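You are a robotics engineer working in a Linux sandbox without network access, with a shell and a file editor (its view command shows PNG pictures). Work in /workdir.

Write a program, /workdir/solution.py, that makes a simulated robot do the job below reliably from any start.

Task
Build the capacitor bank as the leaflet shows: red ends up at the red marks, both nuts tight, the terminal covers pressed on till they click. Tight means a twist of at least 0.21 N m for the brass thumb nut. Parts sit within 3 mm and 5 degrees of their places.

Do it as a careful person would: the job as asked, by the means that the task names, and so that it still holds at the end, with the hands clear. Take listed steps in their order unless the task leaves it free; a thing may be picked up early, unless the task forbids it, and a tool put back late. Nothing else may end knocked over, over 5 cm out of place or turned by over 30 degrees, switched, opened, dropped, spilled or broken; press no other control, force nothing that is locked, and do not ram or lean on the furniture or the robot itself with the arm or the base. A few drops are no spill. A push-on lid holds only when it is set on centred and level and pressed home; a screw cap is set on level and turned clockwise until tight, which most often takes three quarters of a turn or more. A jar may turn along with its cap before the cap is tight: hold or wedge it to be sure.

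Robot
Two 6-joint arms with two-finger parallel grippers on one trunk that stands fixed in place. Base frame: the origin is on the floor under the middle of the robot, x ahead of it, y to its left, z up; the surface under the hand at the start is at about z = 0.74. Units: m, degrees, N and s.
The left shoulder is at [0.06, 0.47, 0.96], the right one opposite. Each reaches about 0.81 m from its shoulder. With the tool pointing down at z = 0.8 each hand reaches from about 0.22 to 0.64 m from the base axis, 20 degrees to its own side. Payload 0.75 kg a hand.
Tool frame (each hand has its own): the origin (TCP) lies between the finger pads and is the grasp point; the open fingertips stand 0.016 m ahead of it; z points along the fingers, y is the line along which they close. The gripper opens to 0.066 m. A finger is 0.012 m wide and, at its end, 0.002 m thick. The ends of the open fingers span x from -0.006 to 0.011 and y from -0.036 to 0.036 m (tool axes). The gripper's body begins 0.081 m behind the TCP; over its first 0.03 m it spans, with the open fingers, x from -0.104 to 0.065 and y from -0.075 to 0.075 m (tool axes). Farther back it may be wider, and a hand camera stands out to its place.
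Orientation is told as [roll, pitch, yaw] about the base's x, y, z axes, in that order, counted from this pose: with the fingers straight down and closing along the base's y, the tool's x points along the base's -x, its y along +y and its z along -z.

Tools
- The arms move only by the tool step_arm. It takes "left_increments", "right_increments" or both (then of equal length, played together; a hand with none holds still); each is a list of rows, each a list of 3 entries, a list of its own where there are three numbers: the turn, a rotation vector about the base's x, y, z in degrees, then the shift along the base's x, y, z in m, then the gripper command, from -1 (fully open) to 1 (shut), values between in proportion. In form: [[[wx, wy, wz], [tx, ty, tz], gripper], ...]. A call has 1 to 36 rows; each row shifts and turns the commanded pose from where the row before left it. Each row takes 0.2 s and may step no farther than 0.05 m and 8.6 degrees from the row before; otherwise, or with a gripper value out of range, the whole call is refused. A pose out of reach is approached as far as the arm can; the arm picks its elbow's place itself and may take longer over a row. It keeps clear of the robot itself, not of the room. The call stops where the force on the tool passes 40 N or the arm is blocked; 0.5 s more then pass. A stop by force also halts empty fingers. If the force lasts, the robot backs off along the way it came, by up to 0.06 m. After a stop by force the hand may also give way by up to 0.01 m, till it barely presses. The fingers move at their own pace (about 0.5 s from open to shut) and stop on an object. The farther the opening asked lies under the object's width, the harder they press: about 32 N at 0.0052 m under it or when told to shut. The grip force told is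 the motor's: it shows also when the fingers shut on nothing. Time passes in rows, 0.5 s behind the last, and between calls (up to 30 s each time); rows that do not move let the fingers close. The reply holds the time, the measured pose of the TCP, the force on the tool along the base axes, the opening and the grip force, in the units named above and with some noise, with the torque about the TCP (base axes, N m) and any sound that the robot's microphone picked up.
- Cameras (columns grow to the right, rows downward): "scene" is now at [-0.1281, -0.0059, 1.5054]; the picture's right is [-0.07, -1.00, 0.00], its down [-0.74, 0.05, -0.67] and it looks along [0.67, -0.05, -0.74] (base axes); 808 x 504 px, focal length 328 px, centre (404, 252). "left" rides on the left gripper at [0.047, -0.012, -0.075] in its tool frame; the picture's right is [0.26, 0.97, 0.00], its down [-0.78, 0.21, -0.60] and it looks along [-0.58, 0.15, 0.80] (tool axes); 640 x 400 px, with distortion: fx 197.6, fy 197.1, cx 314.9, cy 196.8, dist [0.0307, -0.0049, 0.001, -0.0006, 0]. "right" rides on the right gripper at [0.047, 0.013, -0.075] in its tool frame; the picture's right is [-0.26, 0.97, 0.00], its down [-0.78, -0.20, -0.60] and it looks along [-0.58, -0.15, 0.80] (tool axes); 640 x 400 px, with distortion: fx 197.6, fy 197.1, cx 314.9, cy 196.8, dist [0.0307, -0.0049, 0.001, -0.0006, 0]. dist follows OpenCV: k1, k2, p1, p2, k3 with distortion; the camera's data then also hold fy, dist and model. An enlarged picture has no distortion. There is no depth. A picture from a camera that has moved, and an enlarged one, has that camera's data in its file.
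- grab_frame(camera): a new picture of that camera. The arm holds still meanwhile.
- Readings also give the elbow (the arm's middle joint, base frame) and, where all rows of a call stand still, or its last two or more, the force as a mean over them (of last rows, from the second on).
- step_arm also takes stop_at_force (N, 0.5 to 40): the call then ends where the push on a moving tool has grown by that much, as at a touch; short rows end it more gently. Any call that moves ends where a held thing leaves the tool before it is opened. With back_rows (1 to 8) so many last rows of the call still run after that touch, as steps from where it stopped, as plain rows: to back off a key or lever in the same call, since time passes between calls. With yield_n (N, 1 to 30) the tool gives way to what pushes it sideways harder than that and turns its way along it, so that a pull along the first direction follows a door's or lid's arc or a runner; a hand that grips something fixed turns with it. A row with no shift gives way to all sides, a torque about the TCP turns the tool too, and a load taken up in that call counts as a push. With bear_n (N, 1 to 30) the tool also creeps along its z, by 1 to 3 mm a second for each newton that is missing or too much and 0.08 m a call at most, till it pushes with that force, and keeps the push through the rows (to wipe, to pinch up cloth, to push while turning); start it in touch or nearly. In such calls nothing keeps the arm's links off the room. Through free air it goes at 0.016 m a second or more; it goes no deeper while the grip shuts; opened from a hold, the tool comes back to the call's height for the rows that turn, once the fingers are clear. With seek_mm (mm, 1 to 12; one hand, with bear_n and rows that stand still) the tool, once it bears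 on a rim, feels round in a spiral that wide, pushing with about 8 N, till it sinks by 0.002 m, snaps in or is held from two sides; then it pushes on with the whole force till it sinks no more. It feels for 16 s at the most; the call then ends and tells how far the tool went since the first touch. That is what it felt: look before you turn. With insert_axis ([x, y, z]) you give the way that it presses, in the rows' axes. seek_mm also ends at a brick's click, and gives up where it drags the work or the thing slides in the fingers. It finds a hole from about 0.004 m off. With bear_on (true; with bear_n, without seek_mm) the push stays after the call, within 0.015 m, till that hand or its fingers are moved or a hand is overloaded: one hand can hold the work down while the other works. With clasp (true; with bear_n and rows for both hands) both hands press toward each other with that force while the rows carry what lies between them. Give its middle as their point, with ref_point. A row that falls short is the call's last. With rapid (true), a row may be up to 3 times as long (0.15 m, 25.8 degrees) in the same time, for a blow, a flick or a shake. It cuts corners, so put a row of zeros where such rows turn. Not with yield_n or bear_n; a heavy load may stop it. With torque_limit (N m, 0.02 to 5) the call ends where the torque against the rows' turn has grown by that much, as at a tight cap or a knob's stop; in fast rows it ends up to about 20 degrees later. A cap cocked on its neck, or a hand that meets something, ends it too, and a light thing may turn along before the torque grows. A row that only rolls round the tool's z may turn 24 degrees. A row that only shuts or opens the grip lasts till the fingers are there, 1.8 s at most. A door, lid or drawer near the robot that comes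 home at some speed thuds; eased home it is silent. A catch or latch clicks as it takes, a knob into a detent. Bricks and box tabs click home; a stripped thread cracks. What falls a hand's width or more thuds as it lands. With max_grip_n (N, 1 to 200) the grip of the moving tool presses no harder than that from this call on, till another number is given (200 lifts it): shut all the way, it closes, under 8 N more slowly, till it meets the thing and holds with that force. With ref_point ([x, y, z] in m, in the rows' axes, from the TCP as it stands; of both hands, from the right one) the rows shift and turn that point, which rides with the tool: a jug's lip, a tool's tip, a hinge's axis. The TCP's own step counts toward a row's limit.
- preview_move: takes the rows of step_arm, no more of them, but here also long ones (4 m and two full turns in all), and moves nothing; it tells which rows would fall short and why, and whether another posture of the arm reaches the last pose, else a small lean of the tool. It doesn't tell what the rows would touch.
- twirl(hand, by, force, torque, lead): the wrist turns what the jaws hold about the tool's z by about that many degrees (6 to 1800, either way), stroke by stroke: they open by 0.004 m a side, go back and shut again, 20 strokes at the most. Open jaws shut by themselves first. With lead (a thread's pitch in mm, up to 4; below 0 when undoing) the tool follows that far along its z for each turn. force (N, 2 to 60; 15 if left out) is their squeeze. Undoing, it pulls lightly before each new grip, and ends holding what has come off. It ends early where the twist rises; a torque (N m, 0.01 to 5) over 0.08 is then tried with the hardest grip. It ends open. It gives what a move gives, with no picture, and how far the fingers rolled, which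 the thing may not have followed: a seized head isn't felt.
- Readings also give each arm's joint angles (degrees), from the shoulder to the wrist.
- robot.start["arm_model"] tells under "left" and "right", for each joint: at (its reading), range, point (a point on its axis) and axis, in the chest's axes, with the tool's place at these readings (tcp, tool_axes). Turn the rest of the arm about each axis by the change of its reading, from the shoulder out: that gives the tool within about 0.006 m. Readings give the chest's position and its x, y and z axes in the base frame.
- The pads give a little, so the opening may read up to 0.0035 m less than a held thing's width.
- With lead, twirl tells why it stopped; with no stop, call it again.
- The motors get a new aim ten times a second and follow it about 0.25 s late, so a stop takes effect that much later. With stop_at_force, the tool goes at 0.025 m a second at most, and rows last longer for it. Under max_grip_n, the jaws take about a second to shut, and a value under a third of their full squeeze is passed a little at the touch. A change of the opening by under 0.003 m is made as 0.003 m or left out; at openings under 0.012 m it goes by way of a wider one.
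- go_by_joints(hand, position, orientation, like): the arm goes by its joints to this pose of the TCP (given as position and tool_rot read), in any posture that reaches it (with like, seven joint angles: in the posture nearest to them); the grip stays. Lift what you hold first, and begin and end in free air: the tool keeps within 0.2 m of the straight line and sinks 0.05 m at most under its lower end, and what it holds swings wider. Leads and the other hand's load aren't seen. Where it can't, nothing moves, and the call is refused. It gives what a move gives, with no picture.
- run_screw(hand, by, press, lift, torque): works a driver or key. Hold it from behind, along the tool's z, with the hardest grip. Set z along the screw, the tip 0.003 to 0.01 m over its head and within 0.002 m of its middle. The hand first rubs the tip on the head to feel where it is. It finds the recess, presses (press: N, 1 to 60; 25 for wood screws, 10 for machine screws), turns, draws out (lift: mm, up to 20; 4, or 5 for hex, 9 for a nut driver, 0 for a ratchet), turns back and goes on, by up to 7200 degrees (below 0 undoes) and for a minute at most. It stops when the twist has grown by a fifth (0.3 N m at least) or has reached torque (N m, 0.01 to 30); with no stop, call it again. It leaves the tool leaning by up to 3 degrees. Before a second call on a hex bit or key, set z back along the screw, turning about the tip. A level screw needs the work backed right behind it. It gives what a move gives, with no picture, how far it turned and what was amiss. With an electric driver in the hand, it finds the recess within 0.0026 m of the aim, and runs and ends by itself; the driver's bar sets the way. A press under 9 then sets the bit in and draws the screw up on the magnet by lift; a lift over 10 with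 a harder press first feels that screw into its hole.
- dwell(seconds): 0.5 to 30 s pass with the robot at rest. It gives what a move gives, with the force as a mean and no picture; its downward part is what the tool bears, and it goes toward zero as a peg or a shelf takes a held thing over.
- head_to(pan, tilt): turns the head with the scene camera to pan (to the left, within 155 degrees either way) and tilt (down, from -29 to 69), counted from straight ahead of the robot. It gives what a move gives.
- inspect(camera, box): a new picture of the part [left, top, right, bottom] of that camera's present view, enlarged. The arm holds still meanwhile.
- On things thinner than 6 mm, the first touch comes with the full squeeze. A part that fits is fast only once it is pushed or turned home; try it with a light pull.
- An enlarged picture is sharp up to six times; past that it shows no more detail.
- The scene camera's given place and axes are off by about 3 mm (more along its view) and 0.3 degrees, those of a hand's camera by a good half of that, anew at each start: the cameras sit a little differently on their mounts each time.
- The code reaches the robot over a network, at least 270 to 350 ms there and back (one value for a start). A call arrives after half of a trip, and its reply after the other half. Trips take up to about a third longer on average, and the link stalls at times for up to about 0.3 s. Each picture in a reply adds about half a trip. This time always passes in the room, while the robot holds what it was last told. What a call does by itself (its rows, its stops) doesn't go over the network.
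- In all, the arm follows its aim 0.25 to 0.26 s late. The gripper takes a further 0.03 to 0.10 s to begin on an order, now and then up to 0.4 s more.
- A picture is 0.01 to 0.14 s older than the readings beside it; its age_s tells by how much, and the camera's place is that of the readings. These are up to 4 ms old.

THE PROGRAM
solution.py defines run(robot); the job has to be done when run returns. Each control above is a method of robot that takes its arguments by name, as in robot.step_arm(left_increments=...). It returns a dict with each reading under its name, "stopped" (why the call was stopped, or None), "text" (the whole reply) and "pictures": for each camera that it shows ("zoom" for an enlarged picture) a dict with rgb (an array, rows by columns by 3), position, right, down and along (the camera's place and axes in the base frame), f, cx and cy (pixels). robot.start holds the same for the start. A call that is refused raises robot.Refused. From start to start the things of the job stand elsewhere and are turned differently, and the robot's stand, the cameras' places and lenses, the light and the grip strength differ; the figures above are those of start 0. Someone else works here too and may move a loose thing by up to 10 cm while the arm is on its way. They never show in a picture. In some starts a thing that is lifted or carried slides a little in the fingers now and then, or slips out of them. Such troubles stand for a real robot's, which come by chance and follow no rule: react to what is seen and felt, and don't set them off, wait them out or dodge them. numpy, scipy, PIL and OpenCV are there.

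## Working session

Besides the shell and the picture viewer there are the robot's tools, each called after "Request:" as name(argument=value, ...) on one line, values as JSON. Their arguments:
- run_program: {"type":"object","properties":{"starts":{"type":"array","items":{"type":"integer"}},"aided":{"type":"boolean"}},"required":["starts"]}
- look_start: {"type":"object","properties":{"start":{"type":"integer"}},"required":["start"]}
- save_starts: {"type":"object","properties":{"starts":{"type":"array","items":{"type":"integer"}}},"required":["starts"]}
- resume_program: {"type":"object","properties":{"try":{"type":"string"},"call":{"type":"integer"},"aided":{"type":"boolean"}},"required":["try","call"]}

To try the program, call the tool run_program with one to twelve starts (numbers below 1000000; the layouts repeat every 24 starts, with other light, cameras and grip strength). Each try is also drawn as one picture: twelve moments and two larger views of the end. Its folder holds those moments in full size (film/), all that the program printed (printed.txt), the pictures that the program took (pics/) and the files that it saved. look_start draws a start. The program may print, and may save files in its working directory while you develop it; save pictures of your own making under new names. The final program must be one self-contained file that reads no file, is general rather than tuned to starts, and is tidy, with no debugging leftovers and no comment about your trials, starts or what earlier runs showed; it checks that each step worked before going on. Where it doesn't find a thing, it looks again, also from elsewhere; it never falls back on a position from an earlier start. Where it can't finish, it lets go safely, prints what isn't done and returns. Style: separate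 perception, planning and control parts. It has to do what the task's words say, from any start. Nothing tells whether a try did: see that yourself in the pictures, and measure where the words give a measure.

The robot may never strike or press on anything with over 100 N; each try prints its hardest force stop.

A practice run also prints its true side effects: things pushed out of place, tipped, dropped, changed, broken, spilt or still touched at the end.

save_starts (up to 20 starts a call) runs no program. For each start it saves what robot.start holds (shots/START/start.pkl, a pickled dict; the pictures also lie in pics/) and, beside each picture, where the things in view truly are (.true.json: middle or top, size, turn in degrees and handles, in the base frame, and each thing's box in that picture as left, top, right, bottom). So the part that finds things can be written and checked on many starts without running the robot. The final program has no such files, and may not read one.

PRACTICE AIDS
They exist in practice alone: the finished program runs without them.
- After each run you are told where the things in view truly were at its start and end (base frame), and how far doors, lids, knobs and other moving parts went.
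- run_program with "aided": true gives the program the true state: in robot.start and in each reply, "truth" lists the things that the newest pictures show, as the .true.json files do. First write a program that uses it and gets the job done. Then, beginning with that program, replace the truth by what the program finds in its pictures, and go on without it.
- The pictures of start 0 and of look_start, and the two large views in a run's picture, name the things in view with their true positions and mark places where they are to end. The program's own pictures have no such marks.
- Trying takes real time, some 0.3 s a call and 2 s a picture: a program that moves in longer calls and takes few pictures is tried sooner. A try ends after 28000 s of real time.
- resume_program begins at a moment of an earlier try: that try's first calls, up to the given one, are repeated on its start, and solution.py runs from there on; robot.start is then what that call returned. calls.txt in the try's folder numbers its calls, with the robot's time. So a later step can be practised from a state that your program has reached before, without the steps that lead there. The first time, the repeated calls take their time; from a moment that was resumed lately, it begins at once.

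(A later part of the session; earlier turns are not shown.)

```bash
cd /workdir/dev; cat src/40_arm.py src/45_room.py src/50_grips.py
```

```text
# ======================================================================================
# Planning: the arm's kinematics and how it truly stands
# ======================================================================================

def about(axis, a):
    c, s = np.cos(a), np.sin(a)
    i, j = (axis + 1) % 3, (axis + 2) % 3
    R = np.eye(3)
    R[i, i], R[i, j], R[j, i], R[j, j] = c, -s, s, c
    return R


class Chain:
    """The six joints of an arm: waist, shoulder, elbow, forearm roll, wrist pitch, wrist roll."""

    UPPER, BENT, FORE, HAND = np.hypot(0.0596, 0.3), np.arctan2(0.0596, 0.3), 0.3, 0.1998
    TOOL = about(1, np.pi / 2)
    LOW = np.array([-150, -95, 2, -168, 3, -168]) * DEG
    HIGH = np.array([150, 70, 170, 168, 124, 168]) * DEG

    def __init__(self, shoulder):
        self.shoulder = np.array(shoulder, float)

    def unfold(self, q):
        """The tool's pose, the elbow, the wrist and the joints' axes."""
        waist = about(2, q[0])
        elbow = self.shoulder + self.UPPER * (waist @ about(1, q[1] + self.BENT))[:, 2]
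        forearm = waist @ about(1, q[1] + q[2] - np.pi / 2)
        wrist = elbow + self.FORE * forearm[:, 0]
        pitched = forearm @ about(0, q[3]) @ about(1, q[4])
        T = pose(wrist + self.HAND * pitched[:, 0], pitched @ about(0, q[5]) @ self.TOOL)
        return T, elbow, wrist, np.array([Z, waist[:, 1], waist[:, 1], forearm[:, 0], pitched[:, 1], pitched[:, 0]])

    def pose(self, q):
        return self.unfold(q)[0]

    def rates(self, q):
        """The tool's twist for a unit turn of each joint, as columns."""
        T, elbow, wrist, axes = self.unfold(q)
        pivots = np.array([self.shoulder, self.shoulder, elbow, wrist, wrist, wrist])
        return np.vstack([np.cross(axes, T[:3, 3] - pivots).T, axes.T])

    def joints(self, T):
        """The joint angles for a pose; out of reach, those of the arm stretched toward it."""
        way = T[:3, 3] - self.HAND * T[:3, 2] - self.shoulder
        bend = np.arccos(np.clip((way @ way - self.UPPER ** 2 - self.FORE ** 2) / (2 * self.UPPER * self.FORE), -1, 1))
        tilt = np.arctan2(size(way[:2]), way[2]) \
            - np.arctan2(self.FORE * np.sin(bend), self.UPPER + self.FORE * np.cos(bend))
        waist = np.arctan2(way[1], way[0])
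        M = (about(2, waist) @ about(1, tilt + bend - np.pi / 2)).T @ T[:3, :3] @ self.TOOL.T
        return np.array([waist, tilt - self.BENT, bend + self.BENT, np.arctan2(M[1, 0], -M[2, 0]),
                         np.arccos(np.clip(M[0, 0], -1, 1)), np.arctan2(M[0, 1], M[0, 2])])

    def ease(self, q):
        """How far the joints are from their ends, from a straight elbow and from a straight wrist."""
        return min((q - self.LOW).min(), (self.HIGH - q).min(), q[2] - self.BENT - 12 * DEG, q[4] - 14 * DEG)


class Calibration:
    """What the pictures have taught about an arm: the errors of its joints, its camera's mount and its stand."""

    SPREAD = np.r_[np.array([1.0, 0.6, 0.7, 2.5, 1.8, 2.2]) * DEG, [1.7 * MM] * 3, [0.2 * DEG] * 3,
                   np.array([9, 7, 5]) * MM, [0.4 * DEG] * 3]
    DRIFT = np.r_[[0] * 3, [0.06 * DEG] * 3, [0] * 6, [0.4 * MM] * 3, [0] * 3]   # in 0.1 m of travel

    def __init__(self, chain, mount):
        self.chain, self.given_mount = chain, mount
        self.errors, self.doubt = np.zeros(18), np.diag(self.SPREAD ** 2)

    @property
    def stand(self):
        return shifted(turned(np.eye(4), turn(self.errors[15:]), self.chain.shoulder), self.errors[12:15])

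    @property
    def mount(self):
        return pose(self.errors[6:9], turn(self.errors[9:12])) @ self.given_mount

    def pose(self, q):
        """Where the tool truly is at these joint readings."""
        return self.stand @ self.chain.pose(q + self.errors[:6])

    def joints(self, T):
        return self.chain.joints(inverse(self.stand) @ T) - self.errors[:6]

    def rates(self, q):
        T, stand = self.pose(q), np.eye(6)
        stand[:3, 3:] = np.cross(np.eye(3), T[:3, 3] - self.chain.shoulder).T
        return np.hstack([self.chain.rates(q + self.errors[:6]), np.kron(np.eye(2), T[:3, :3]), stand])

    def slack(self, q):
        rates = self.rates(q)
        return np.linalg.cholesky(rates @ self.doubt @ rates.T + covariance(slack(0.4, 0.15)))

    def travel(self, distance):
        self.doubt += np.diag(self.DRIFT ** 2) * min(distance / 0.1, 1.5)

    def learn(self, q, camera, doubt):
        """Takes in a sighting: the camera's true pose at these readings, and the covariance of the tool's twist."""
        before = self.errors.copy()
        for _ in range(3):
            rates = self.rates(q)
            gain = self.doubt @ rates.T @ np.linalg.inv(rates @ self.doubt @ rates.T + doubt)
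            miss = twist_between(self.pose(q), camera @ inverse(self.mount))
            self.errors = before + gain @ (miss + rates @ (self.errors - before))
        self.doubt = self.doubt - gain @ rates @ self.doubt

    def learn_height(self, q, miss):
        """Takes in a touch: the tool stands higher by miss than was thought."""
        rate = self.rates(q)[2] - np.r_[[0] * 6, self.pose(q)[2, :3], [0] * 9]
        gain = self.doubt @ rate / (rate @ self.doubt @ rate + (0.25 * MM) ** 2)
        self.errors, self.doubt = self.errors + gain * miss, self.doubt - np.outer(gain, rate @ self.doubt)
# ======================================================================================
# Planning: keeping clear of things
# ======================================================================================

def hand_bodies(T, opening):
    return [Body(HAND, T)] + [Body(FINGERS[side], T @ pose(Y * side * opening / 2)) for side in FINGERS]


def arm_bodies(calibration, q, opening):
    """The hand, its fingers, the forearm and the upper arm."""
    _, elbow, wrist, _ = calibration.chain.unfold(q + calibration.errors[:6])
    ends = carry(calibration.stand, [wrist, elbow, calibration.chain.shoulder])
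    return hand_bodies(calibration.pose(q), opening) + [Body(LIMB, pose(a, swing(Z, b - a))) for a, b in zip(ends, ends[1:])]


class Room:
    """The things that a moving arm has to keep clear of."""

    FAR = 0.05

    def __init__(self, bodies, walls):
        self.cloud = np.vstack([np.zeros((0, 3))] + [carry(body.T, body.shape.probes) for body in bodies])
        self.walls = walls

    def clearance(self, movers, floor=TABLE):
        least = self.FAR
        for mover in movers:
            low, high = mover.shape.bounds
            local = carry(inverse(mover.T), self.cloud)
            local = local[((local > low - least) & (local < high + least)).all(1)]
            probes = carry(mover.T, mover.shape.probes)
            least = min(least, probes[:, 2].min() - floor, mover.shape.distance(local).min(initial=least),
                        *(wall.shape.distance(carry(inverse(wall.T), probes)).min() for wall in self.walls))
        return least


def plan_route(calibration, room, movers, start, goal):
    """Postures from start to goal that keep the bodies movers(q) clear. The lowest way that does, or None."""
    ends = [calibration.pose(q) for q in (start, goal)]
    tight = [room.clearance(movers(q), TABLE + 0.015) for q in (start, goal)]

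    def raised(T, lift):
        back = (calibration.chain.shoulder - T[:3, 3]) * (1, 1, 0)
        for pull in (0, 0.3, 0.6, 1.0):
            q = calibration.joints(shifted(T, lift * Z + unit(back) * min(lift * pull, max(size(back) - 0.25, 0))))
            if calibration.chain.ease(q) > -6 * DEG and q[4] < calibration.chain.HIGH[4] and q[2] > calibration.chain.BENT + 4 * DEG:
                return q

    def margin(way):
        least = 1.0
        for a, b in zip(way, way[1:]):
            for share in np.linspace(0, 1, int(np.abs(b - a).max() / 0.05) + 2)[1:]:
                q = a + share * (b - a)
                gone = [size(twist_between(calibration.pose(q), T) * np.repeat([1, 0.1], 3)) for T in ends]
                needed = min(0.022, *(gap - 0.004 + 0.25 * distance for gap, distance in zip(tight, gone)))
                least = min(least, room.clearance(movers(q), TABLE + 0.015) - needed)
                if least < best[0]:
                    return least
        return least

    best = -0.012, None
    for lifts in sorted(itertools.product((0, 0.03, 0.06, 0.1, 0.15, 0.21), repeat=2), key=sum):
        way = [start] + [raised(T, lift) for T, lift in zip(ends, lifts) if lift] + [goal]
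        spare = -1 if any(q is None for q in way) else margin(way)
        if spare > best[0]:
            best = spare, way[1:]
        if spare >= 0:
            break
    return best[1]
# ======================================================================================
# Planning: the leaflet's steps, and how to hold each part
# ======================================================================================

class Place:
    """Where a part belongs in the holder's frame, how deep it sinks in its guides, and the places it is slipped over."""

    def __init__(self, name, kind, y, z, depth, over=(), R=np.eye(3)):
        self.name, self.kind, self.T, self.depth = name, kind, pose((0, y * MM, z * MM), R), depth * MM
        self.over, self.part = over, None


def leaflet():
    cells = [Place(f"cell {k + 1}", "cell", y, 45, 8, R=end_frame((-1) ** k)[:3, :3]) for k, y in enumerate(SLOTS)]
    red, white = (Place(kind, kind, SLOTS[k], 85, 4.5, [cells[k]]) for kind, k in (("red terminal", 0), ("white terminal", 5)))
    return [*(Place(f"bottom link {k + 1}", "link", SLOTS[2 * k] - 26, 2.5, 4.5) for k in range(3)),
            *cells,
            Place("spacer", "spacer", 0, 67, 54),
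            *(Place(f"top link {k // 2 + 1}", "link", SLOTS[k] - 26, 87.5, 4.5, cells[k:k + 2]) for k in (1, 3)),
            red, white,
            Place("clamp bar", "bar", 0, 95, 28),
            *(Place(f"nut {k + 1}", "nut", y, 100, 18) for k, y in enumerate(POSTS[::-1])),
            Place("red cover", "red cover", SLOTS[0], 102.5, 16, [red]),
            Place("black cover", "black cover", SLOTS[5], 102.5, 16, [white])]


TIP = 16.3 * MM   # from the tool's origin to the fingertips
WIDEST = 66 * MM
PLATES = ("link", "spacer", "bar")
# By a kind's last word, in millimetres: the width gripped, the height of the pinch, the lowest height of a fingertip.
PINCH = {"link": (23.8, 0, -1.8), "spacer": (58, 0, -7), "bar": (34, 0, -10), "terminal": (18, 11, 6.3),
         "nut": (27.1, 8.4, 3), "cover": (20, 13, 6), "cell": (46, 26, 12)}


def width_of(kind):
    return PINCH[kind.split()[-1]][0] * MM


def tool_pose(p, forward, closing):
    forward = unit(forward)
    closing = unit(closing - np.dot(closing, forward) * forward)
    return pose(p, np.array([np.cross(closing, forward), closing, forward]).T)


def spins(kind):
    """The turns about its own axis that leave a part as it is."""
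    return [pose(R=about(2, a * DEG)) for a in range(0, 360, 180 if kind in PLATES else 15)]


def guides(part):
    """The points of a part that meet its guides first."""
    low, high = part.shape.bounds
    ends = {"link": 0.03, "spacer": 0.184, "bar": 0.184}.get(part.kind, 0)
    return carry(part.T, [(0, y, (low if part.axis[2] > 0 else high)[2]) for y in {-ends, ends}])


def grips_from_above(kind):
    """Tool poses in an upright part's frame, each with a cost. The hand may lean along the pads, or across on a bar."""
    width, height, lowest = np.array(PINCH[kind.split()[-1]]) * MM
    for lean, tilt in itertools.product(np.arange(-35, 36, 5) * DEG, np.array([-20, -15, -10, 0, 10, 15, 20] if kind == "bar" else [0]) * DEG):
        T = pose(Z * height, about(1, tilt) @ about(0, lean)) @ tool_pose((0, 0, 0), -Z, X)
        corner = abs(T[2, 0]) * 6 * MM + abs(T[2, 1]) * width / 2
        reach = (height - lowest - corner) / -T[2, 2] if kind != "cell" else height - lowest
        yield (lean / (22 * DEG)) ** 2 + (tilt / (15 * DEG)) ** 2, T @ pose(Z * (reach - TIP))


def end_frame(end):
    """A cell's frame turned so that its z points to an end (1 red, -1 white)."""
    return pose(R=np.eye(3) if end > 0 else UPSIDE_DOWN)


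def grips_on_lying(cell, end):
    """Tool poses on a lying cell that leave one end free for the other hand, each with a cost."""
    way = end * cell.axis
    across = unit(np.cross(way, Z))
    for lean, tilt, side in itertools.product(np.arange(0, 51, 10) * DEG, np.arange(-36, 37, 6) * DEG, (1, -1)):
        R = turn(way * tilt) @ turn(across * lean)
        T = tool_pose(cell.p - 10 * MM * way, R @ -Z, R @ across * side)
        yield ((lean - 10 * DEG) / (35 * DEG)) ** 2 + (tilt / (16 * DEG)) ** 2, T @ pose(Z * (5.5 * MM - TIP))


def backed(T, distance, toward=None):
    """A tool pose drawn back between the pads: along the fingers, or as nearly toward a direction as may be."""
    way = -T[:3, 2] if toward is None else unit(toward - (toward @ T[:3, 1]) * T[:3, 1])
    return shifted(T, way * distance)


def strain(arm, T):
    """How awkward a pose is for an arm: infinite out of reach."""
    q = arm.calibration.joints(T)
    if arm.chain.ease(q) < 0:
        return np.inf
    q = q / DEG
    return (max(62 - q[2], 0) / 20) ** 2 + (max(35 - q[4], q[4] - 108, 0) / 15) ** 2 + (q[3] / 120) ** 2 + (q[5] / 150) ** 4


def crowding(arm, room, T, opening, floor=TABLE + 0.015):
    """How close to other things a hand comes at a pose: infinite if it touches."""
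    hand, *fingers, forearm, _ = arm_bodies(arm.calibration, arm.calibration.joints(T), opening)
    gaps = room.clearance([hand, forearm], floor), room.clearance(fingers, 0)
    if gaps[0] < 0.001 or gaps[1] < -0.0015:
        return np.inf
    return (max(0.016 - gaps[0], 0) / 0.008) ** 2 + (max(0.005 - gaps[1], 0) / 0.004) ** 2


def cheapest(options, surcharge):
    """Of (cost, option) pairs, that with the least cost + surcharge(option). The cost is infinite if none will do."""
    best = np.inf, None
    for cost, option in sorted(options, key=lambda pair: pair[0]):
        if cost >= best[0]:
            break
        total = cost + surcharge(option)
        if total < best[0]:
            best = total, option
    return best


def best_stance(arm, room, options, opening, rise):
    """Of (cost, tool pose) pairs, the best to come down on from rise above."""
    options = [(cost + (strain(arm, T) + strain(arm, shifted(T, Z * rise))) / 2, T) for cost, T in options]
    return cheapest(options, lambda T: max(crowding(arm, room, backed(T, gap, Z), opening) for gap in (0.004, rise / 2)))


def stances(kind, T, grip):
    """The tool poses that hold a part at pose T with one grip."""
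    return [(0, T @ spin @ grip) for spin in spins(kind)]


def upright(T):
    """The same body's frame with its z upward."""
    return T @ end_frame(T[2, 2])


def plan_carry(arm, room, part, goal, rise):
    """The cost of taking an upright part to a goal with one hand, and the tool's pose to pick it up."""
    width, picks = width_of(part.kind), {}

    def both_ends(option):
        number, grip = option
        cost, picks[number] = best_stance(arm, room, stances(part.kind, upright(part.T), grip), width + 0.014, 0.045)
        if goal is None or cost == np.inf:
            return cost
        return cost + 1.5 * best_stance(arm, room, stances(part.kind, goal, grip), width + 0.006, rise)[0]

    cost, option = cheapest([(cost, (k, grip)) for k, (cost, grip) in enumerate(grips_from_above(part.kind))], both_ends)
    return cost, picks[option[0]] if option else None


def plan_cell(arms, rooms, cell, goal):
    """The cost of bringing a cell to a goal, the hand to pick it up and that hand's pose."""
    left, right = arms
    top = np.sign(goal[2, 2])
    if abs(cell.axis[2]) > 0.7:
        flip = cell.axis[2] * top < 0
        options = [(extra, arm, plan_carry(arm, room, cell, None if flip or arm is left else upright(goal), 0.03))
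                   for arm, room, extra in zip(arms, rooms, (0, 40) if flip else (60, 8))]
    else:
        options = [(extra, arm, best_stance(arm, room, grips_on_lying(cell, end * top), 0.06, 0.045))
                   for arm, room, end, extra in ((left, rooms[0], 1, 5), (left, rooms[0], -1, 17), (right, rooms[1], -1, 15))]
    return min(((cost + extra, arm, tool) for extra, arm, (cost, tool) in options), key=lambda option: option[0])


def plan_handover(giver, taker, room, grip):
    """The cost of passing a cell in the air to a grip (in the cell's frame, at any spin), and both tools' poses."""
    grips = {giver: inverse(giver.hold), taker: grip}
    axial = max(grips, key=lambda arm: abs(grips[arm][2, 2]) + 0.1 * (arm.side == "right"))
    aside, to_end = np.sign(axial.chain.shoulder[1]), end_frame(-grips[axial][2, 2])
    around, gaps = spins("cell")[::2], []
    for spin in around:
        pairs = [(backed(grips[giver], a), backed(spin @ grip, b)) for a, b in ((0, 0), (0.03, 0), (0, 0.03))]
        gaps.append(min(Room(hand_bodies(give, WIDEST), []).clearance(hand_bodies(take, WIDEST), -1) for give, take in pairs))
    tight = np.where(np.array(gaps) > 0.006, (np.maximum(0.025 - np.array(gaps), 0) / 0.008) ** 2, np.inf)
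    options, count = [], len(around)
    if tight.min() == np.inf:
        return np.inf, None
    for x, y, z, heading, rise in itertools.product((0.31, 0.37), (-0.08, -0.02, 0.04), (0.85, 0.88, 0.92, 0.97),
                                                    (90, 125), (0, 25, 50)):
        frame = pose((x, y, z), about(2, aside * heading * DEG) @ about(1, (90 - rise) * DEG)) @ to_end
        gives, takes = ([frame @ spin @ held for spin in around] for held in grips.values())
        costs = np.add.outer([strain(giver, T) for T in gives], [strain(taker, T) for T in takes]) \
            + tight[(np.arange(count) - np.arange(count)[:, None]) % count] + (z - 0.85) / 0.04
        options += [(costs.flat[k], (gives[k // count], takes[k % count])) for k in np.argsort(costs, None)[:10]]

    def surcharge(poses):
        cost = 0
        for arm, T in zip(grips, poses):
            cost += strain(arm, backed(T, 0.06)) / 2
            if cost < np.inf:
                cost += crowding(arm, room, T, WIDEST, TABLE + 0.03)
        return cost

    return cheapest(options, surcharge)


def passing_grips(taker, room, goal):
    """The grips, in a cell's frame, by which a hand may take it over on the way to its goal. The best come first."""
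    top = np.sign(goal[2, 2])
    along = tool_pose(Z * (PINCH["cell"][2] * MM + TIP), -Z, X)
    if taker.side == "left":
        return [end_frame(-top) @ along] + [tool_pose(X * (TIP - 6 * MM), -X, Y * side) for side in (1, -1)]
    costs = [(cost + 1.5 * best_stance(taker, room, stances("cell", upright(goal), grip), 0.052, 0.03)[0], grip)
             for cost, grip in grips_from_above("cell")]
    final = [grip for cost, grip in sorted(costs, key=lambda pair: pair[0])[:4] if cost < np.inf]
    return [end_frame(top) @ grip for grip in final] + [end_frame(-top) @ along]
```

```bash
cd /workdir/dev; cat src/60_control.py src/70_job.py
```

```text
# ======================================================================================
# Control: moving the arms and taking pictures
# ======================================================================================

class Trouble(Exception):
    """A step didn't work out."""


def camera_pose(picture):
    axes = np.array([picture["right"], picture["down"], picture["along"]]).T
    return pose(picture["position"], Rotation.from_matrix(axes).as_matrix())


def read_pose(reply, side):
    tilt = Rotation.from_euler("xyz", reply[side + "_tool_rot"], degrees=True).as_matrix()
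    return pose(reply[side + "_position"], tilt @ np.diag([-1.0, 1, -1]))


def grip_command(opening):
    return float(np.clip((0.0325 - opening) / 0.0335, -1, 1))


class Arm:
    """One arm. Its soft joints sag and stick, so each command leads its joint by an amount that is learnt on the way."""

    def __init__(self, rig, side):
        start = rig.robot.start
        self.rig, self.side = rig, side
        self.chain = Chain(np.array(start["chest position"]) + (0.06, 0.47 if side == "left" else -0.47, 0))
        self.calibration = Calibration(self.chain, inverse(read_pose(start, side)) @ camera_pose(start["pictures"][side]))
        self.q, self.grip = self.chain.joints(read_pose(start, side)), -1.0
        self.load, self.hold = None, None   # the body in the hand and its pose in the tool's frame
        self.trim = np.zeros((2, 6))        # what the leads lack, going backward and forward
        self.take(start)
        self.recall_command()

    @property
    def T(self):
        return self.calibration.pose(self.q)

    def take(self, reply):
        self.opening, self.force = reply[self.side + "_grip_width"], np.array(reply[self.side + "_force"])
        self.torque = np.array(reply[self.side + "_ft_torque"])
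        self.stands_at(read_pose(reply, self.side))

    def stands_at(self, read):
        self.calibration.travel(size(twist_between(self.chain.pose(self.q), read) * np.repeat([1, 0.2], 3)))
        self.q = self.chain.joints(read)
        if self.load:
            self.load.T = self.T @ self.hold

    def bodies(self, q=None, opening=None):
        """The arm's own bodies and what it holds, at a posture."""
        q = self.q if q is None else q
        load = [Body(self.load.shape, self.calibration.pose(q) @ self.hold)] if self.load else []
        return load + arm_bodies(self.calibration, q, self.opening if opening is None else opening)

    def lead(self, q, heading):
        """The command less the joint angle, for joints that go forward (1), backward (-1) or rest (0)."""
        _, elbow, wrist, _ = self.chain.unfold(q)
        reach, forearm = (size((wrist - joint)[:2]) for joint in (self.chain.shoulder, elbow))
        sag, play = np.array([[0, -3.1 * reach, -1.5 * forearm, 0, 0, 0], [0.08, 2.3 * reach, 1.4 * forearm, 0, 0, 0]]) * DEG
        return sag + play * heading + self.trim.mean(0) + np.diff(self.trim, axis=0)[0] * heading / 2

    def recall_command(self):
        """Reckons the present command from the friction that shows in the force reading. For a hand in free air."""
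        _, elbow, wrist, axes = self.chain.unfold(self.q)
        torques = [axis @ np.cross(wrist - joint, self.force) for axis, joint in zip(axes, [self.chain.shoulder] * 2 + [elbow])]
        self.command = self.chain.pose(self.q + self.lead(self.q, 0) + np.r_[(0, 0.2, 0) - np.multiply(torques, (0.23, 0.33, 0.15)), 0, 0, 0] * DEG)

    def row(self, T):
        """The row that takes the command to a pose, rounded as the robot rounds it."""
        step = twist_between(self.command, T)
        shift, spin = step[:3].round(4), (step[3:] / DEG).round(2)
        self.command = nudged(self.command, np.r_[shift, spin * DEG])
        return [spin.tolist(), shift.tolist(), self.grip]

    def between(self, start, goal, pace):
        """Joint commands from one to another, at most pace metres apart."""
        twists = np.array([self.chain.rates(q) @ (goal - start) for q in np.linspace(start, goal, 9)])
        count = int(max(np.linalg.norm(twists[:, :3], axis=1).max() / pace, np.abs(goal - start).max() / 0.2,
                        np.linalg.norm(twists[:, 3:], axis=1).max() / min(pace * 6, 0.135))) + 1
        return list(np.linspace(start, goal, count + 1)[1:])

    def send(self, poses, **options):
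        for first in range(0, len(poses), 36):
            reply = self.rig.call("step_arm", **{self.side + "_increments": [self.row(T) for T in poses[first:first + 36]]}, **options)
            if f"{self.side} hand out of reach" in reply["text"]:
                reply = dict(reply, stopped="out of reach")
            if reply["stopped"]:
                self.command = self.chain.pose(self.q)
                break
        return reply

    def follow(self, postures, pace=0.03, free=True, **options):
        """Moves through postures. In free air it learns from how far it falls short."""
        path, last = [self.chain.joints(self.command)], self.q
        for q in postures:
            heading = np.clip((q - last) / (0.06 * DEG), -1, 1)
            taken_up = last + self.lead(last, heading)
            if np.abs(taken_up - path[-1]).max() > 0.6 * DEG and free:
                path += self.between(path[-1], taken_up, 0.04)
            path += self.between(path[-1], q + self.lead(q, heading), pace)
            last = q
        if np.abs(path[-1] - path[-2]).max() > 1.2 * DEG:
            path[-1:] = [path[-2] + share * (path[-1] - path[-2]) for share in (0.55, 0.85, 1, 1)]
        reply = self.send([self.chain.pose(q) for q in path[1:]], **options)
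        if free and np.abs(last - self.q).max() > 2.5 * DEG:
            self.recall_command()
        elif free and not reply["stopped"]:
            shares = np.clip([-heading, heading], 0, 1)
            shares[:, 3:] = 1
            self.trim = np.clip(self.trim + 0.55 * shares * np.clip(last - self.q, -0.6 * DEG, 0.6 * DEG), -1.5 * DEG, 1.5 * DEG)
        return reply

    def line(self, goal):
        """Postures along the straight way to a pose."""
        way = twist_between(self.T, goal)
        count = int(max(size(way[:3]) / 0.02, size(way[3:]) / 0.2)) + 1
        return [self.calibration.joints(nudged(self.T, way * k / count)) for k in range(1, count + 1)]

    def glide(self, goal, pace=0.01, **options):
        return self.follow(self.line(goal), pace, **options)

    def steer(self, goal, points=None, **options):
        """A short, exact move. Where a big joint would hardly turn, it rests, and the wrist places the points instead."""
        step = self.calibration.joints(goal) - self.q
        resting = np.r_[(step[:3] > np.array([-0.1, -0.4, -0.25]) * DEG) & (step[:3] < np.array([0.1, 0.05, 0.25]) * DEG), [False] * 3]
        rates = self.chain.rates(self.q)
        arms = (carry(self.T, [Z * TIP]) if points is None else points) - self.T[:3, 3]
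        effect = np.vstack([(rates[:3] + np.cross(rates[3:].T, way).T) * [[1], [1], [0.35]] for way in arms] + [rates[3:] * 0.015])
        step[~resting] = np.linalg.lstsq(effect[:, ~resting], effect @ step, rcond=None)[0]
        step[resting] = 0
        return self.follow([self.q + step], 0.008 if size(goal[:3, 3] - self.T[:3, 3]) > 0.008 else 0.003, **options)

    def set_grip(self, grip, **options):
        self.grip = grip
        return self.send([self.command] * 3, **options)


class Rig:
    """The robot: its two arms and its cameras."""

    def __init__(self, robot):
        self.robot = robot
        self.arms = {side: Arm(self, side) for side in ("left", "right")}
        self.left, self.right = self.arms.values()
        self.wide = dict(robot.start["pictures"])   # the last whole picture of each camera
        self.white = {}
        self.scene_error = np.eye(4)

    def partner(self, arm):
        return self.left if arm is self.right else self.right

    def call(self, name, **arguments):
        reply = getattr(self.robot, name)(**arguments)
        if "left_position" in reply:
            for arm in self.arms.values():
                arm.take(reply)
        return reply

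    def as_view(self, camera, picture):
        arm, white = self.arms.get(camera), self.white.get(camera, (1, 1, 1))
        if arm is None:
            view = View(picture, self.scene_error @ camera_pose(picture), np.eye(4), white)
        else:
            view = View(picture, arm.T, arm.calibration.mount, white)
        for other in self.arms.values():
            own = arm_bodies(other.calibration, other.q, other.opening)
            view.screens += own[1:3] if other is arm else own
        return view

    def picture(self, camera, box=None):
        if box is None:
            picture = self.wide[camera] = self.call("grab_frame", camera=camera)["pictures"][camera]
        else:
            picture = self.call("inspect", camera=camera, box=[int(edge) for edge in box])["pictures"]["zoom"]
        if camera in self.arms:
            self.arms[camera].stands_at(camera_pose(picture) @ inverse(self.arms[camera].calibration.given_mount))
        return picture

    def view(self, camera):
        picture = self.picture(camera)
        if camera not in self.white:
            self.white[camera] = white_of(self.as_view(camera, picture))
        return self.as_view(camera, picture)

    def extent(self, camera, points):
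        """The corners of the box round some points in a camera's picture, and that picture's size."""
        frame = np.array(self.wide[camera]["rgb"].shape[1::-1])
        pixels = self.as_view(camera, self.wide[camera]).project(points)
        pixels = pixels[pixels[:, 0] > -1e4].clip(0, frame)
        return (pixels.min(0), pixels.max(0), frame) if len(pixels) else (0 * frame, frame, frame)

    def close_up(self, camera, bodies, margin=0.008):
        """An enlarged view of some bodies."""
        points = np.vstack([carry(body.T, body.shape.probes[::5]) for body in bodies])
        low, high, frame = self.extent(camera, np.vstack([points + margin * way for way in (X, -X, Y, -Y)]))
        span = (frame * np.clip(((high - low) / frame).max(), 1 / 6, 0.95)).astype(int)
        corner = ((low + high - span) / 2).clip(0, frame - span).astype(int)
        return self.as_view(camera, self.picture(camera, [*corner, *(corner + span)]))

    def panorama(self, area):
        """The scene camera's view of an area of the table, enlarged four times."""
        self.view("scene")
        corners = [(x, y, z) for x, y in itertools.product(*area.T) for z in (TABLE, TABLE + 0.08)]
        low, high, frame = self.extent("scene", np.array(corners))
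        span, tiles = frame // 4, {}
        for corner in itertools.product(*(range(int(a), int(b), c) for a, b, c in zip(low, high, span))):
            corner = np.minimum(corner, frame - span)
            tiles[(*corner, *(corner + span))] = self.picture("scene", [*corner, *(corner + span)])
        view = self.as_view("scene", stitch(self.wide["scene"], tiles))
        view.plain = 0.0
        return view
# ======================================================================================
# Control: the bench as the robot knows it
# ======================================================================================

def seat_slack(part):
    """The play of a part in its seat."""
    return lying_slack(part, 0.7, {"link": 1.0, "spacer": 0.2, "bar": 0.2}.get(part.kind, 0), 0.25,
                       {"spacer": 0.1, "bar": 0.1}.get(part.kind, 0.5))


class Bench:
    """The robot and what it has seen of the table."""

    def __init__(self, robot):
        self.rig = Rig(robot)
        self.holder, self.loose, self.seated = None, [], []
        self.walls = [Body(DECK, np.eye(4))]

    @property
    def bodies(self):
        return [self.holder] + self.seated + self.loose if self.holder else []

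    def room(self, arm, without=()):
        return Room([b for b in self.bodies if b not in without] + self.rig.partner(arm).bodies(), self.walls)

    def travel(self, arm, goal, opening=None, without=()):
        """Takes an arm to a pose through free air."""
        widest = max(arm.opening, opening or 0)
        route = plan_route(arm.calibration, self.room(arm, without), lambda q: arm.bodies(q, widest)[:-1], arm.q,
                           arm.calibration.joints(goal))
        if route is None:
            raise Trouble(f"no free way for the {arm.side} arm")
        if opening is not None:
            arm.grip = grip_command(opening)
        reply = arm.follow(route, pace=0.03 if arm.load else 0.04)
        note("travel", arm.side, len(route), tw(twist_between(goal, arm.T)), "q", arm.q / DEG)  #DEV
        if reply["stopped"]:
            raise Trouble(f"the {arm.side} arm was stopped: {reply['stopped']}")

    def park(self, arm):
        aside = np.sign(arm.chain.shoulder[1])
        self.travel(arm, tool_pose((0.24, 0.55 * aside - 0.05, 1.08), -Z, Y))

    def survey(self):
        """Finds all the parts, and with them the scene camera's true pose."""
        view = self.rig.panorama(BENCH)
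        given, finder = view.T, Finder(view)
        self.holder, = finder.find("holder", 1, [])
        self.holder.T[2, 3] = rest_poses("holder")[0][2, 3]
        level = lying_slack(self.holder, 8, 2, 0.05, 0.01)
        self.holder.T = turned(self.holder.T, swing(self.holder.axis, Z), self.holder.p)
        refine([view], [self.holder], {view: slack(4, 0.35), self.holder: level})
        self.walls.append(Body(LEAFLET, pose(self.holder.p)))
        for kind in list(COUNTS)[1:]:
            self.loose += finder.find(kind, COUNTS[kind], self.bodies + self.walls)
        free = {body: lying_slack(body, 5, 3, 0.4, 0.2) for body in self.loose}
        heights = {body: min((T[2, 3] - body.p[2] for T in rest_poses(body.kind)), key=abs) for body in self.loose}
        priors = {body: shifted(body.T, Z * height) for body, height in heights.items()}
        (trace,), _ = refine([view], self.bodies, {view: slack(4, 0.35), self.holder: level, **free}, self.walls,
                             priors={view: given, **priors})
        self.rig.scene_error = view.T @ inverse(given)
        overlay(trace, "survey")  #DEV

    def take_bearings(self, arm):
        """Learns from a look at the holder where the hand truly is. Tells whether that worked."""
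        view, landmarks = self.rig.view(arm.side), [self.holder] + self.seated
        others = self.loose + [a.load for a in self.rig.arms.values() if a.load]
        before = view.T
        case("bearings", view, landmarks, arm.calibration.slack(arm.q), others)  #DEV
        search(view, landmarks, view, arm.calibration.slack(arm.q), others)
        free = {view: 3 * arm.calibration.slack(arm.q), **{part: seat_slack(part) for part in self.seated}}
        (trace,), spreads = refine([view], landmarks, free, others, priors={part: part.seat for part in self.seated})
        share, in_sight = trace.support()
        note("bearings", arm.side, f"{share:.2f} {in_sight:.0f}", tw(twist_between(before, view.T)), "sd", tw(np.sqrt(np.diag(spreads[view]))))  #DEV
        overlay(trace, "bearings")  #DEV
        if share < 0.6 or in_sight < 25:
            return False
        arm.calibration.learn(arm.q, view.camera, 2 * spreads[view] + covariance(slack(0.1, 0.03)))
        arm.stands_at(arm.chain.pose(arm.q))
        return True

    def calibrate(self, arm):
        """Looks at the holder from several sides, with the hand rolled, to learn the arm's errors."""
        aside = np.sign(arm.chain.shoulder[1])
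        for x, y, roll, lean in [(-60, 200, 0, 25), (-20, 190, -80, 20), (-100, 130, 60, 25), (-20, 150, 130, 25),
                                 (-130, 220, -140, 5), (-40, 240, 20, 0)]:
            p = self.holder.p + np.array([x, aside * y - (70 if aside < 0 else -30) * aside, 190]) * MM
            out = unit((p - arm.chain.shoulder) * (1, 1, 0))
            forward = turn(np.cross(out, Z) * lean * DEG) @ -Z
            goal = tool_pose(p, forward, turn(Z * aside * -roll * DEG) @ np.cross(Z, out))
            if arm.chain.ease(arm.calibration.joints(goal)) > 0:
                self.travel(arm, goal)
                self.take_bearings(arm)
        note("errors", arm.calibration.errors / arm.calibration.SPREAD, np.sqrt(np.diag(arm.calibration.doubt)) / arm.calibration.SPREAD)  #DEV
```

```bash
cd /workdir/dev; cat src/75_work.py; cat exp7.py exp9.py; cat nt; cat lib.py sh.py
```

```text
# ======================================================================================
# Control: picking up, passing on and putting in
# ======================================================================================

def misfit(part, seat):
    """How a part lies off a pose: the shift, and the angle that its symmetry doesn't explain."""
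    tilt = angle(part.axis, seat[:3, 2])
    if part.kind in PLATES:
        tilt = max(min(tilt, np.pi - tilt), np.arcsin(min(size(np.cross(part.T[:3, 1], seat[:3, 1])), 1)))
    return part.p - seat[:3, 3], tilt


class Worker(Bench):
    """The robot's skills with single parts."""

    def others(self, *but):
        return [b for b in self.bodies + [a.load for a in self.rig.arms.values() if a.load] if b not in but]

    def sight(self, camera, part, basis):
        """Finds a part near where it is believed to be. Tells whether it is there."""
        view, before = self.rig.close_up(camera, [part], 0.015), part.T
        case(part.kind.replace(" ", "_"), view, part, basis, self.others(part))  #DEV
        trace, spread = locate(view, [part], part, basis, self.others(part))
        share, in_sight = trace.support()
        note("sight", camera, part.kind, f"{share:.2f} {in_sight:.0f}", tw(twist_between(before, part.T)), "sd", tw(np.sqrt(np.diag(spread))))  #DEV
        overlay(trace, "sight")  #DEV
        if share < 0.5 or in_sight < 10:
            part.T = before
            return False
        return True

    def check_hold(self, arm):
        """Measures how the load sits in the fingers."""
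        if abs(arm.opening - width_of(arm.load.kind)) > 5 * MM:
            raise Trouble(f"the {arm.load.kind} isn't in the hand")
        if not self.sight(arm.side, arm.load, slack(np.array([2.5, 0.6, 2.5]), np.array([0.6, 3, 0.6]), arm.T[:3, :3])):
            raise Trouble(f"the {arm.load.kind} doesn't show in the hand")
        if arm.load.kind in ("spacer", "bar"):
            self.sight("scene", arm.load, slack(np.array([0.5, 3, 0.5]), np.array([0.3, 0.2, 0.15]), arm.load.T[:3, :3]))
        arm.hold = inverse(arm.T) @ arm.load.T

    def look(self, arm):
        self.take_bearings(arm)
        self.check_hold(arm)

    def feel_floor(self, arm):
        """Touches the holder's floor lightly, to learn how far ahead of the camera the fingertips are."""
        goal = tool_pose(carry(self.holder.T, (0, -0.104, TIP)), -Z, -X)
        self.travel(arm, shifted(goal, Z * 0.03), 0.012)
        self.take_bearings(arm)
        for gap in (0.012, 0.005):
            arm.steer(shifted(goal, Z * gap))
        for _ in range(8):
            before = arm.T[2, 3]
            arm.steer(shifted(goal, Z * (before - goal[2, 3] - 0.003)), free=False)
            if before - arm.T[2, 3] < 0.4 * MM and before - goal[2, 3] < 0.004:
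                break
        self.take_bearings(arm)
        note("floor", (goal[2, 3] - arm.T[2, 3]) * 1e3, arm.calibration.errors[6:9] * 1e3)  #DEV
        arm.calibration.learn_height(arm.q, goal[2, 3] - arm.T[2, 3])
        note("floor", (goal[2, 3] - arm.T[2, 3]) * 1e3, arm.calibration.errors[6:9] * 1e3)  #DEV
        arm.glide(shifted(goal, Z * 0.03))

    def grasp(self, arm, part, grip, toward, doubt):
        """Closes in on a part from a direction and grips it. doubt(mm) gives the part's slack."""
        for gaps, off in (((0.018,), 4), ((0.007, 0.002, 0), 1.5)):
            if not self.sight(arm.side, part, doubt(off)):
                raise Trouble(f"the {part.kind} isn't where it was")
            for gap in gaps:
                arm.steer(backed(part.T @ grip, gap, toward))
                note("  down", gap, tw(twist_between(backed(part.T @ grip, gap, toward), arm.T)))  #DEV
        for _ in range(3):
            miss = arm.T[:3, 3] - (part.T @ grip)[:3, 3]
            if size(miss[:2]) < 1.2 * MM and abs(miss[2]) < (1.5 if part.kind == "cell" else 0.7) * MM:
                break
            arm.steer(part.T @ grip)
            note("  again", tw(twist_between(part.T @ grip, arm.T)))  #DEV
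        hold = inverse(arm.T) @ part.T
        arm.set_grip(1.0)
        note("grasp", part.kind, arm.opening * 1e3, arm.force, tw(twist_between(part.T @ grip, arm.T)))  #DEV
        if abs(arm.opening - width_of(part.kind)) > 5 * MM:
            raise Trouble(f"the fingers missed the {part.kind}")
        arm.load, arm.hold = part, shifted(hold, -Y * (hold[1, 3] - inverse(grip)[1, 3]))

    def pick(self, arm, part, tool):
        """Comes down on a part, grips it and lifts it."""
        self.travel(arm, backed(tool, 0.055 if part.kind == "cell" else 0.045, Z), min(width_of(part.kind) + 0.014, WIDEST))
        self.take_bearings(arm)
        self.grasp(arm, part, inverse(part.T) @ tool, Z, lambda off: lying_slack(part, off, off, 0.15, 0.2))
        self.loose.remove(part)
        arm.glide(shifted(arm.T, Z * 0.035))
        self.check_hold(arm)

    def pass_on(self, giver, goal):
        """Passes a cell to the other hand, on its way to a goal."""
        taker, cell = self.rig.partner(giver), giver.load
        room = Room(self.bodies, self.walls)
        plans = (plan_handover(giver, taker, room, grip)[1] for grip in passing_grips(taker, room, goal))
        give, take = next(filter(None, plans), (None, None))
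        if give is None:
            raise Trouble("no way to pass the cell on")
        grip = inverse(give @ giver.hold) @ take
        self.travel(taker, backed(take, 0.07), WIDEST)
        self.travel(giver, give)
        self.check_hold(giver)
        taker.glide(backed(cell.T @ grip, 0.045))
        giver.load = None
        self.loose.append(cell)
        self.grasp(taker, cell, grip, None, lambda off: slack(off, np.array([0.6, 0.6, 0]) * off, cell.T[:3, :3]))
        self.loose.remove(cell)
        giver.set_grip(-1.0)
        note("passed", tw(twist_between(take, taker.T)), tw(twist_between(give, giver.T)), giver.force, taker.force)  #DEV
        giver.glide(backed(giver.T, 0.06))
        self.check_hold(taker)
        return taker

    def fetch_cell(self, goal):
        """Gets a cell into the right hand, gripped at the end that is to be on top."""
        arms = self.rig.left, self.rig.right
        self.park(self.rig.right)
        (cost, arm, tool), cell = min(((plan_cell(arms, [self.room(arm, [cell]) for arm in arms], cell, goal), cell)
                                       for cell in self.loose if cell.kind == "cell"), key=lambda option: option[0][0])
        note("fetch", cost, arm.side, cell.p)  #DEV
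        if tool is None:
            raise Trouble("no cell can be gripped")
        self.pick(arm, cell, tool)
        while arm is self.rig.left or arm.hold[2, 2] * goal[2, 2] > -0.7:
            arm = self.pass_on(arm, goal)
        self.park(self.rig.left)

    def bring(self, arm, goal, **options):
        """Steers the load to a pose. Tells how far its guides then are from their places, seen from above."""
        arm.steer(goal @ inverse(arm.hold), guides(arm.load), **options)
        return guides(arm.load) - carry(goal @ inverse(arm.load.T), guides(arm.load))

    def line_up(self, arm, seat, gap):
        """Brings the load right over its seat."""
        for _ in range(5):
            miss = self.bring(arm, shifted(seat, Z * gap))
            note("  line", gap, (miss * 1e3).round(1).ravel(), tw(twist_between(seat, arm.load.T))[3:])  #DEV
            if np.abs(miss[:, :2]).max() < 0.7 * MM and miss[:, 2].min() < 1.5 * MM:
                break

    def sink(self, arm, seat, floor):
        """Lets the load down, giving way to its guides, to a height over its seat or till it sinks no more."""
        press, aside = 0.003, np.zeros(3)
        while press < 0.007:
            height = arm.load.p[2] - seat[2, 3]
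            if height < floor:
                break
            miss = self.bring(arm, shifted(seat, aside + Z * max(height - press, -0.003)), free=False)
            sunk = height - (arm.load.p[2] - seat[2, 3])
            note("  sink", round(press * 1e3, 1), (aside[:2] * 1e3).round(1), tw(twist_between(seat, arm.load.T)))  #DEV
            if sunk > 0.6 * MM:
                press = 0.003
            elif height - sunk < 1.2 * MM:
                break
            else:
                press, aside = press + 0.0012, aside + 0.7 * miss.mean(0) * (1, 1, 0)

    def seat_for(self, place):
        """The pose for a place's part, shifted by the play of the parts that it is slipped over."""
        goal = self.holder.T @ place.T
        plays = [carry(under.part.T @ inverse(under.part.seat), goal[:3, 3]) - goal[:3, 3] + under.part.seat[:3, 3]
                 - carry(self.holder.T, under.T[:3, 3]) for under in place.over]
        return shifted(goal, np.mean(plays, 0) * (1, 1, 0)) if plays else goal

    def hover(self, arm, place):
        """Carries the load to just above its guides. Gives its pose in the seat."""
        kind = place.kind
        _, tool = best_stance(arm, self.room(arm), stances(kind, self.seat_for(place), inverse(arm.hold)),
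                              width_of(kind) + 0.006, place.depth + 0.02)
        if tool is None:
            raise Trouble(f"no way to put in the {place.name}")
        seat = tool @ arm.hold
        self.travel(arm, shifted(tool, Z * (place.depth + 0.025)))
        for gap in (0.012, 0.005):
            self.look(arm)
            seat = pose(self.seat_for(place)[:3, 3], seat[:3, :3])
            miss = self.bring(arm, shifted(seat, Z * (place.depth + gap)))
            note("  bring", gap, (miss * 1e3).round(1).ravel())  #DEV
        return seat

    def insert(self, arm, place, seat, rest=0.0):
        """Lets the load down to a height over its seat. Where it catches on a rim, it is lifted and tried a little aside."""
        for attempt in range(8):
            aim = shifted(seat, about(2, 2.4 * attempt) @ X * 0.8 * MM * np.sqrt(attempt))
            self.line_up(arm, aim, place.depth + 0.002)
            for floor in ([place.depth - 0.01] if place.depth - rest > 0.02 else []) + [rest - 0.002]:
                self.sink(arm, aim, floor)
                self.look(arm)
                shift, tilt = misfit(arm.load, seat)
                note("held at", tw(twist_between(seat, arm.load.T)))  #DEV
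                if shift[2] > max(floor, rest) + 2 * MM or tilt > (1.2 if place.kind in ("spacer", "bar") else 4) * DEG:
                    break
            else:
                return
            arm.glide(shifted(arm.T, Z * (place.depth + 0.007 - shift[2])), free=False)
            self.look(arm)
        raise Trouble(f"the {place.name} doesn't go in")

    def let_go(self, arm):
        """Opens the fingers a little and draws them away."""
        part, arm.load = arm.load, None
        arm.follow([arm.q], free=False)
        arm.set_grip(grip_command(width_of(part.kind) + 0.007))
        arm.glide(backed(arm.T, 0.048 if part.kind == "cell" else 0.035, Z))

    def put(self, arm, place):
        part, seat = arm.load, self.hover(arm, place)
        self.insert(arm, place, seat)
        self.let_go(arm)
        part.seat, place.part = seat, part
        self.seated.append(part)
        self.take_bearings(arm)
        self.sight(arm.side, part, slack(1.5, 1.5))
        note("seated at", tw(twist_between(seat, part.T)), "trim", arm.trim.ravel() / DEG)  #DEV
def run(robot):
    global ROBOT; ROBOT=robot=Logged(robot)
    try: job(robot)
    except Exception: note(traceback.format_exc())
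def job(robot):
    B=Worker(robot); rig=B.rig
    for arm in rig.arms.values(): B.park(arm)
    rig.call('head_to',pan=0,tilt=52)
    B.survey()
    B.calibrate(rig.left); B.park(rig.left); B.calibrate(rig.right)
    arm=rig.right; B.places=leaflet(); B.feel_floor(arm)
    for place in B.places[:3]:
        checkpoint(B,place.name)
        goal=B.holder.T@place.T
        (cost,tool),part=min(((plan_carry(arm,B.room(arm,[p]),p,goal,place.depth+0.02),p) for p in B.loose if p.kind==place.kind),key=lambda o:o[0][0])
        B.pick(arm,part,tool); B.put(arm,place)
    checkpoint(B,'end')
def job(robot):
    B=restore(STATE); rig=B.rig; arm=rig.right
    for b in B.seated:
        if not hasattr(b,'seat'): b.seat=b.T
    for place in B.places[FIRST:LAST]:
        checkpoint(B,place.name)
        goal=B.holder.T@place.T
        if place.kind=='cell': B.fetch_cell(goal)
        else:
            (cost,tool),part=min(((plan_carry(arm,B.room(arm,[p]),p,goal,place.depth+0.02),p) for p in B.loose if p.kind==place.kind),key=lambda o:o[0][0])
            B.pick(arm,part,tool)
        checkpoint(B,place.name+' put')
        B.put(arm,place)
    checkpoint(B,'end')
#!/bin/bash
# nt RUN [from-pattern] : compact notes
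sed -n "/${2:-=====}/,\$p" /workdir/runs/$1/notes.txt | sed 's/  */ /g; s/\[ /[/g; s/ \]/]/g; s/-0\.\([] ]\)/0\1/g; s/\.\([] ]\)/\1/g; s/ sd \[.*//' | cut -c1-170
# loads the current sources plus offline tools
import glob,pickle,json,sys,time
sys.path.insert(0,'/workdir/dev')
for _f in sorted(glob.glob('/workdir/dev/src/*.py')): exec(compile(open(_f).read(),_f,'exec'))
exec(open('/workdir/dev/tools.py').read())
def load(run):
    L=[]; f=open(f'/workdir/runs/{run}/log.pkl','rb')
    while True:
        try: n,k,r=pickle.load(f)
        except Exception: break
        L.append((n,k,r))
    return L
def pic(r,c=None):
    p=r['pictures']; p=dict(p[c] if c else next(iter(p.values())))
    if p['rgb'].ndim<3: p['rgb']=cv2.imdecode(p['rgb'],1)
    return p
def tw(t): return np.round(np.r_[t[:3]*1e3,t[3:]/DEG],1)

def _ids():
    d={('shape',k):v for k,v in SHAPES.items()}; d.update({('f',k):v for k,v in FINGERS.items()})
    d.update({('g',k):v for k,v in globals().items() if isinstance(v,(type,Shape)) and k[0].isupper()}); d['robot',0]=None
    return d
def unpick(path):
    d=_ids()
    class U(pickle.Unpickler):
        def persistent_load(s,k): return d.get(tuple(k))
    return U(open(path if path.startswith('/') else '/workdir/runs/'+path,'rb')).load()
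def load_case(path):
    c=unpick(path); c[0].rgb=cv2.imdecode(c[0].rgb,1).astype(np.float32)/200
    return c
def note(*a): pass
def overlay(*a): pass
def case(*a): pass
import sys,cv2,glob,numpy as np
# sh.py out cols width files...
out,cols,w=sys.argv[1],int(sys.argv[2]),int(sys.argv[3]); ims=[]
for f in sys.argv[4:]:
    for g in sorted(glob.glob(f if f.startswith('/') else '/workdir/runs/'+f)):
        im=cv2.resize(cv2.imread(g),(w,w*5//8),interpolation=cv2.INTER_AREA); cv2.putText(im,g.split('/')[-2][4:]+' '+g.split('/')[-1][:-4],(4,14),0,0.45,(0,255,255),1,cv2.LINE_AA); ims.append(im)
while len(ims)%cols: ims.append(ims[0]*0)
cv2.imwrite(out,np.vstack([np.hstack(ims[i:i+cols]) for i in range(0,len(ims),cols)]))
```

```bash
cd /workdir/dev; ./nt 020_start1 | cut -c1-260 | tail -60; ls /workdir/runs/020_start1 /workdir/runs/020_start1/pics | tail -70; cat /workdir/runs/020_start1/calls.txt | tail -20 | cut -c1-250
```

```text
[753] sight right nut 0.56 100 [-6.2 2.4 0.3 4.8 -1.9 -0.1]
[753] nut [-3.1 -1 -2 3 4.1 -144.5] tool [1.1 -4.9 -2.1 -1.6 -1.3 -144.7]
[755] ! twirl the jaws are shut, and hold nothing ['fingers rolled: 0.0', 'strokes: 0', 'stopped: the jaws are shut, and hold nothing']
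[755] t: 1391.2
left_position: [0.2284, 0.4914, 1.0798]
left_tool_rot: [-3.3, 0.6, 2.4]
left_force: [1.1, 0.2, -0.5]
left_mean force: [0.07, 0.15, -0.04]
left_ft_torque: [0.0, 0.01, 0.01]
left_grip_width: 0.0661
left_finger_force: 0.0
left_joint angles: [-10.9, -35.2, 0.0, 117.5, 3.2, 98.7, -8.1]
left_elbow: [-0.0621, 0.446, 1.2402]
right_position: [0.4729, -0.321, 0.8696]
right_tool_rot: [-0.6, -3.2, -127.6]
right_force: [1.0, 0.0, 4.4]
right_mean force: [1.67, 0.04, 4.24]
right_ft_torque: [-0.22, 0.01, 0.03]
right_grip_width: 0.0336
right_finger_force: 16.6
right_joint angles: [20.4, 25.3, 0.0, 91.8, -1.3, 65.8, 148.5]
right_elbow: [0.2309, -0.407, 1.2059]
chest position: [-0.0001, 0.0001, 0.9599]
chest axes: [[1.0, 0.0, 0.0001], [0.0, 1.0, 0.0], [-0.0001, 0.0, 1.0]]
head pan, tilt: [0.0, 51.9]
fingers rolled: 0.0
strokes: 0
stopped: the jaws are shut, and hold nothing
[756] bearings right 0.79 401 [0 0.1 0.2 0 0 0]
[757] sight right nut 0.52 99 [-0.1 0 0.1 0.3 1.3 0.2]
[757] nut [-3.3 -0.8 -1.9 1.6 5.1 -144.4] tool [1.2 -5.1 -2.2 -1.7 -1.3 -144.7]
[759] ! twirl the jaws are shut, and hold nothing ['fingers rolled: 0.0', 'strokes: 0', 'stopped: the jaws are shut, and hold nothing']
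[759] t: 1395.4
left_position: [0.2284, 0.4914, 1.0798]
left_tool_rot: [-3.3, 0.6, 2.4]
left_force: [0.0, 0.0, 0.2]
left_mean force: [-0.08, 0.25, 0.17]
left_ft_torque: [0.01, 0.0, 0.0]
left_grip_width: 0.0661
left_finger_force: 0.2
left_joint angles: [-10.9, -35.2, 0.0, 117.5, 3.2, 98.7, -8.1]
left_elbow: [-0.0621, 0.446, 1.2402]
right_position: [0.4729, -0.321, 0.8695]
right_tool_rot: [-0.6, -3.1, -127.7]
right_force: [0.8, 0.4, 5.3]
right_mean force: [1.37, -0.16, 4.71]
right_ft_torque: [-0.13, -0.02, 0.03]
right_grip_width: 0.0336
right_finger_force: 16.5
right_joint angles: [20.4, 25.3, 0.0, 91.8, -1.2, 65.8, 148.5]
right_elbow: [0.2309, -0.407, 1.2059]
chest position: [-0.0002, 0.0001, 0.9599]
chest axes: [[1.0, 0.0, 0.0001], [0.0, 1.0, 0.0], [-0.0001, 0.0, 1.0]]
head pan, tilt: [0.0, 51.9]
fingers rolled: 0.0
strokes: 0
stopped: the jaws are shut, and hold nothing
[760] bearings right 0.78 401 [0.1 0 0.2 0 0.1 0]
[761] sight right nut 0.47 99 [-0.3 -0.4 -0.1 -2.1 0.1 0]
[761] nut [-3.2 -0.8 -2 1.9 5.2 -144.4] tool [1.1 -5.2 -2.1 -1.7 -1.3 -144.8]
calls.txt
film
film.png
log.pkl
notes.txt
o0722_bearings.jpg
o0723_sight.jpg
o0725_sight.jpg
o0731_sight.jpg
o0733_bearings.jpg
o0734_sight.jpg
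o0736_bearings.jpg
o0737_sight.jpg
o0748_bearings.jpg
o0749_sight.jpg
o0752_bearings.jpg
o0753_sight.jpg
o0756_bearings.jpg
o0757_sight.jpg
o0760_bearings.jpg
o0761_sight.jpg
pics
printed.txt
solution.py
state_739.pkl
state_750.pkl

/workdir/runs/020_start1/pics:
778_zoom.json
778_zoom.png
780_right.json
780_right.png
781_zoom.json
781_zoom.png
783_zoom.json
783_zoom.png
790_zoom.json
790_zoom.png
792_right.json
792_right.png
793_zoom.json
793_zoom.png
795_right.json
795_right.png
796_zoom.json
796_zoom.png
807_right.json
807_right.png
808_zoom.json
808_zoom.png
809_zoom.json
809_zoom.png
812_right.json
812_right.png
813_zoom.json
813_zoom.png
814_zoom.json
814_zoom.png
816_right.json
816_right.png
817_zoom.json
817_zoom.png
818_zoom.json
818_zoom.png
820_right.json
820_right.png
821_zoom.json
821_zoom.png
822_zoom.json
822_zoom.png
743 1294.6 s step_arm
744 1296.0 s step_arm
745 1297.3 s step_arm
746 1298.4 s step_arm
747 1299.5 s step_arm
748 1299.8 s grab_frame
749 1300.6 s inspect
750 1301.2 s inspect
751 1386.7 s twirl
752 1387.2 s grab_frame
753 1388.0 s inspect
754 1388.6 s inspect
755 1391.2 s twirl
756 1391.5 s grab_frame
757 1392.3 s inspect
758 1392.9 s inspect
759 1395.4 s twirl
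760 1395.8 s grab_frame
761 1396.6 s inspect
762 1397.3 s inspect
```

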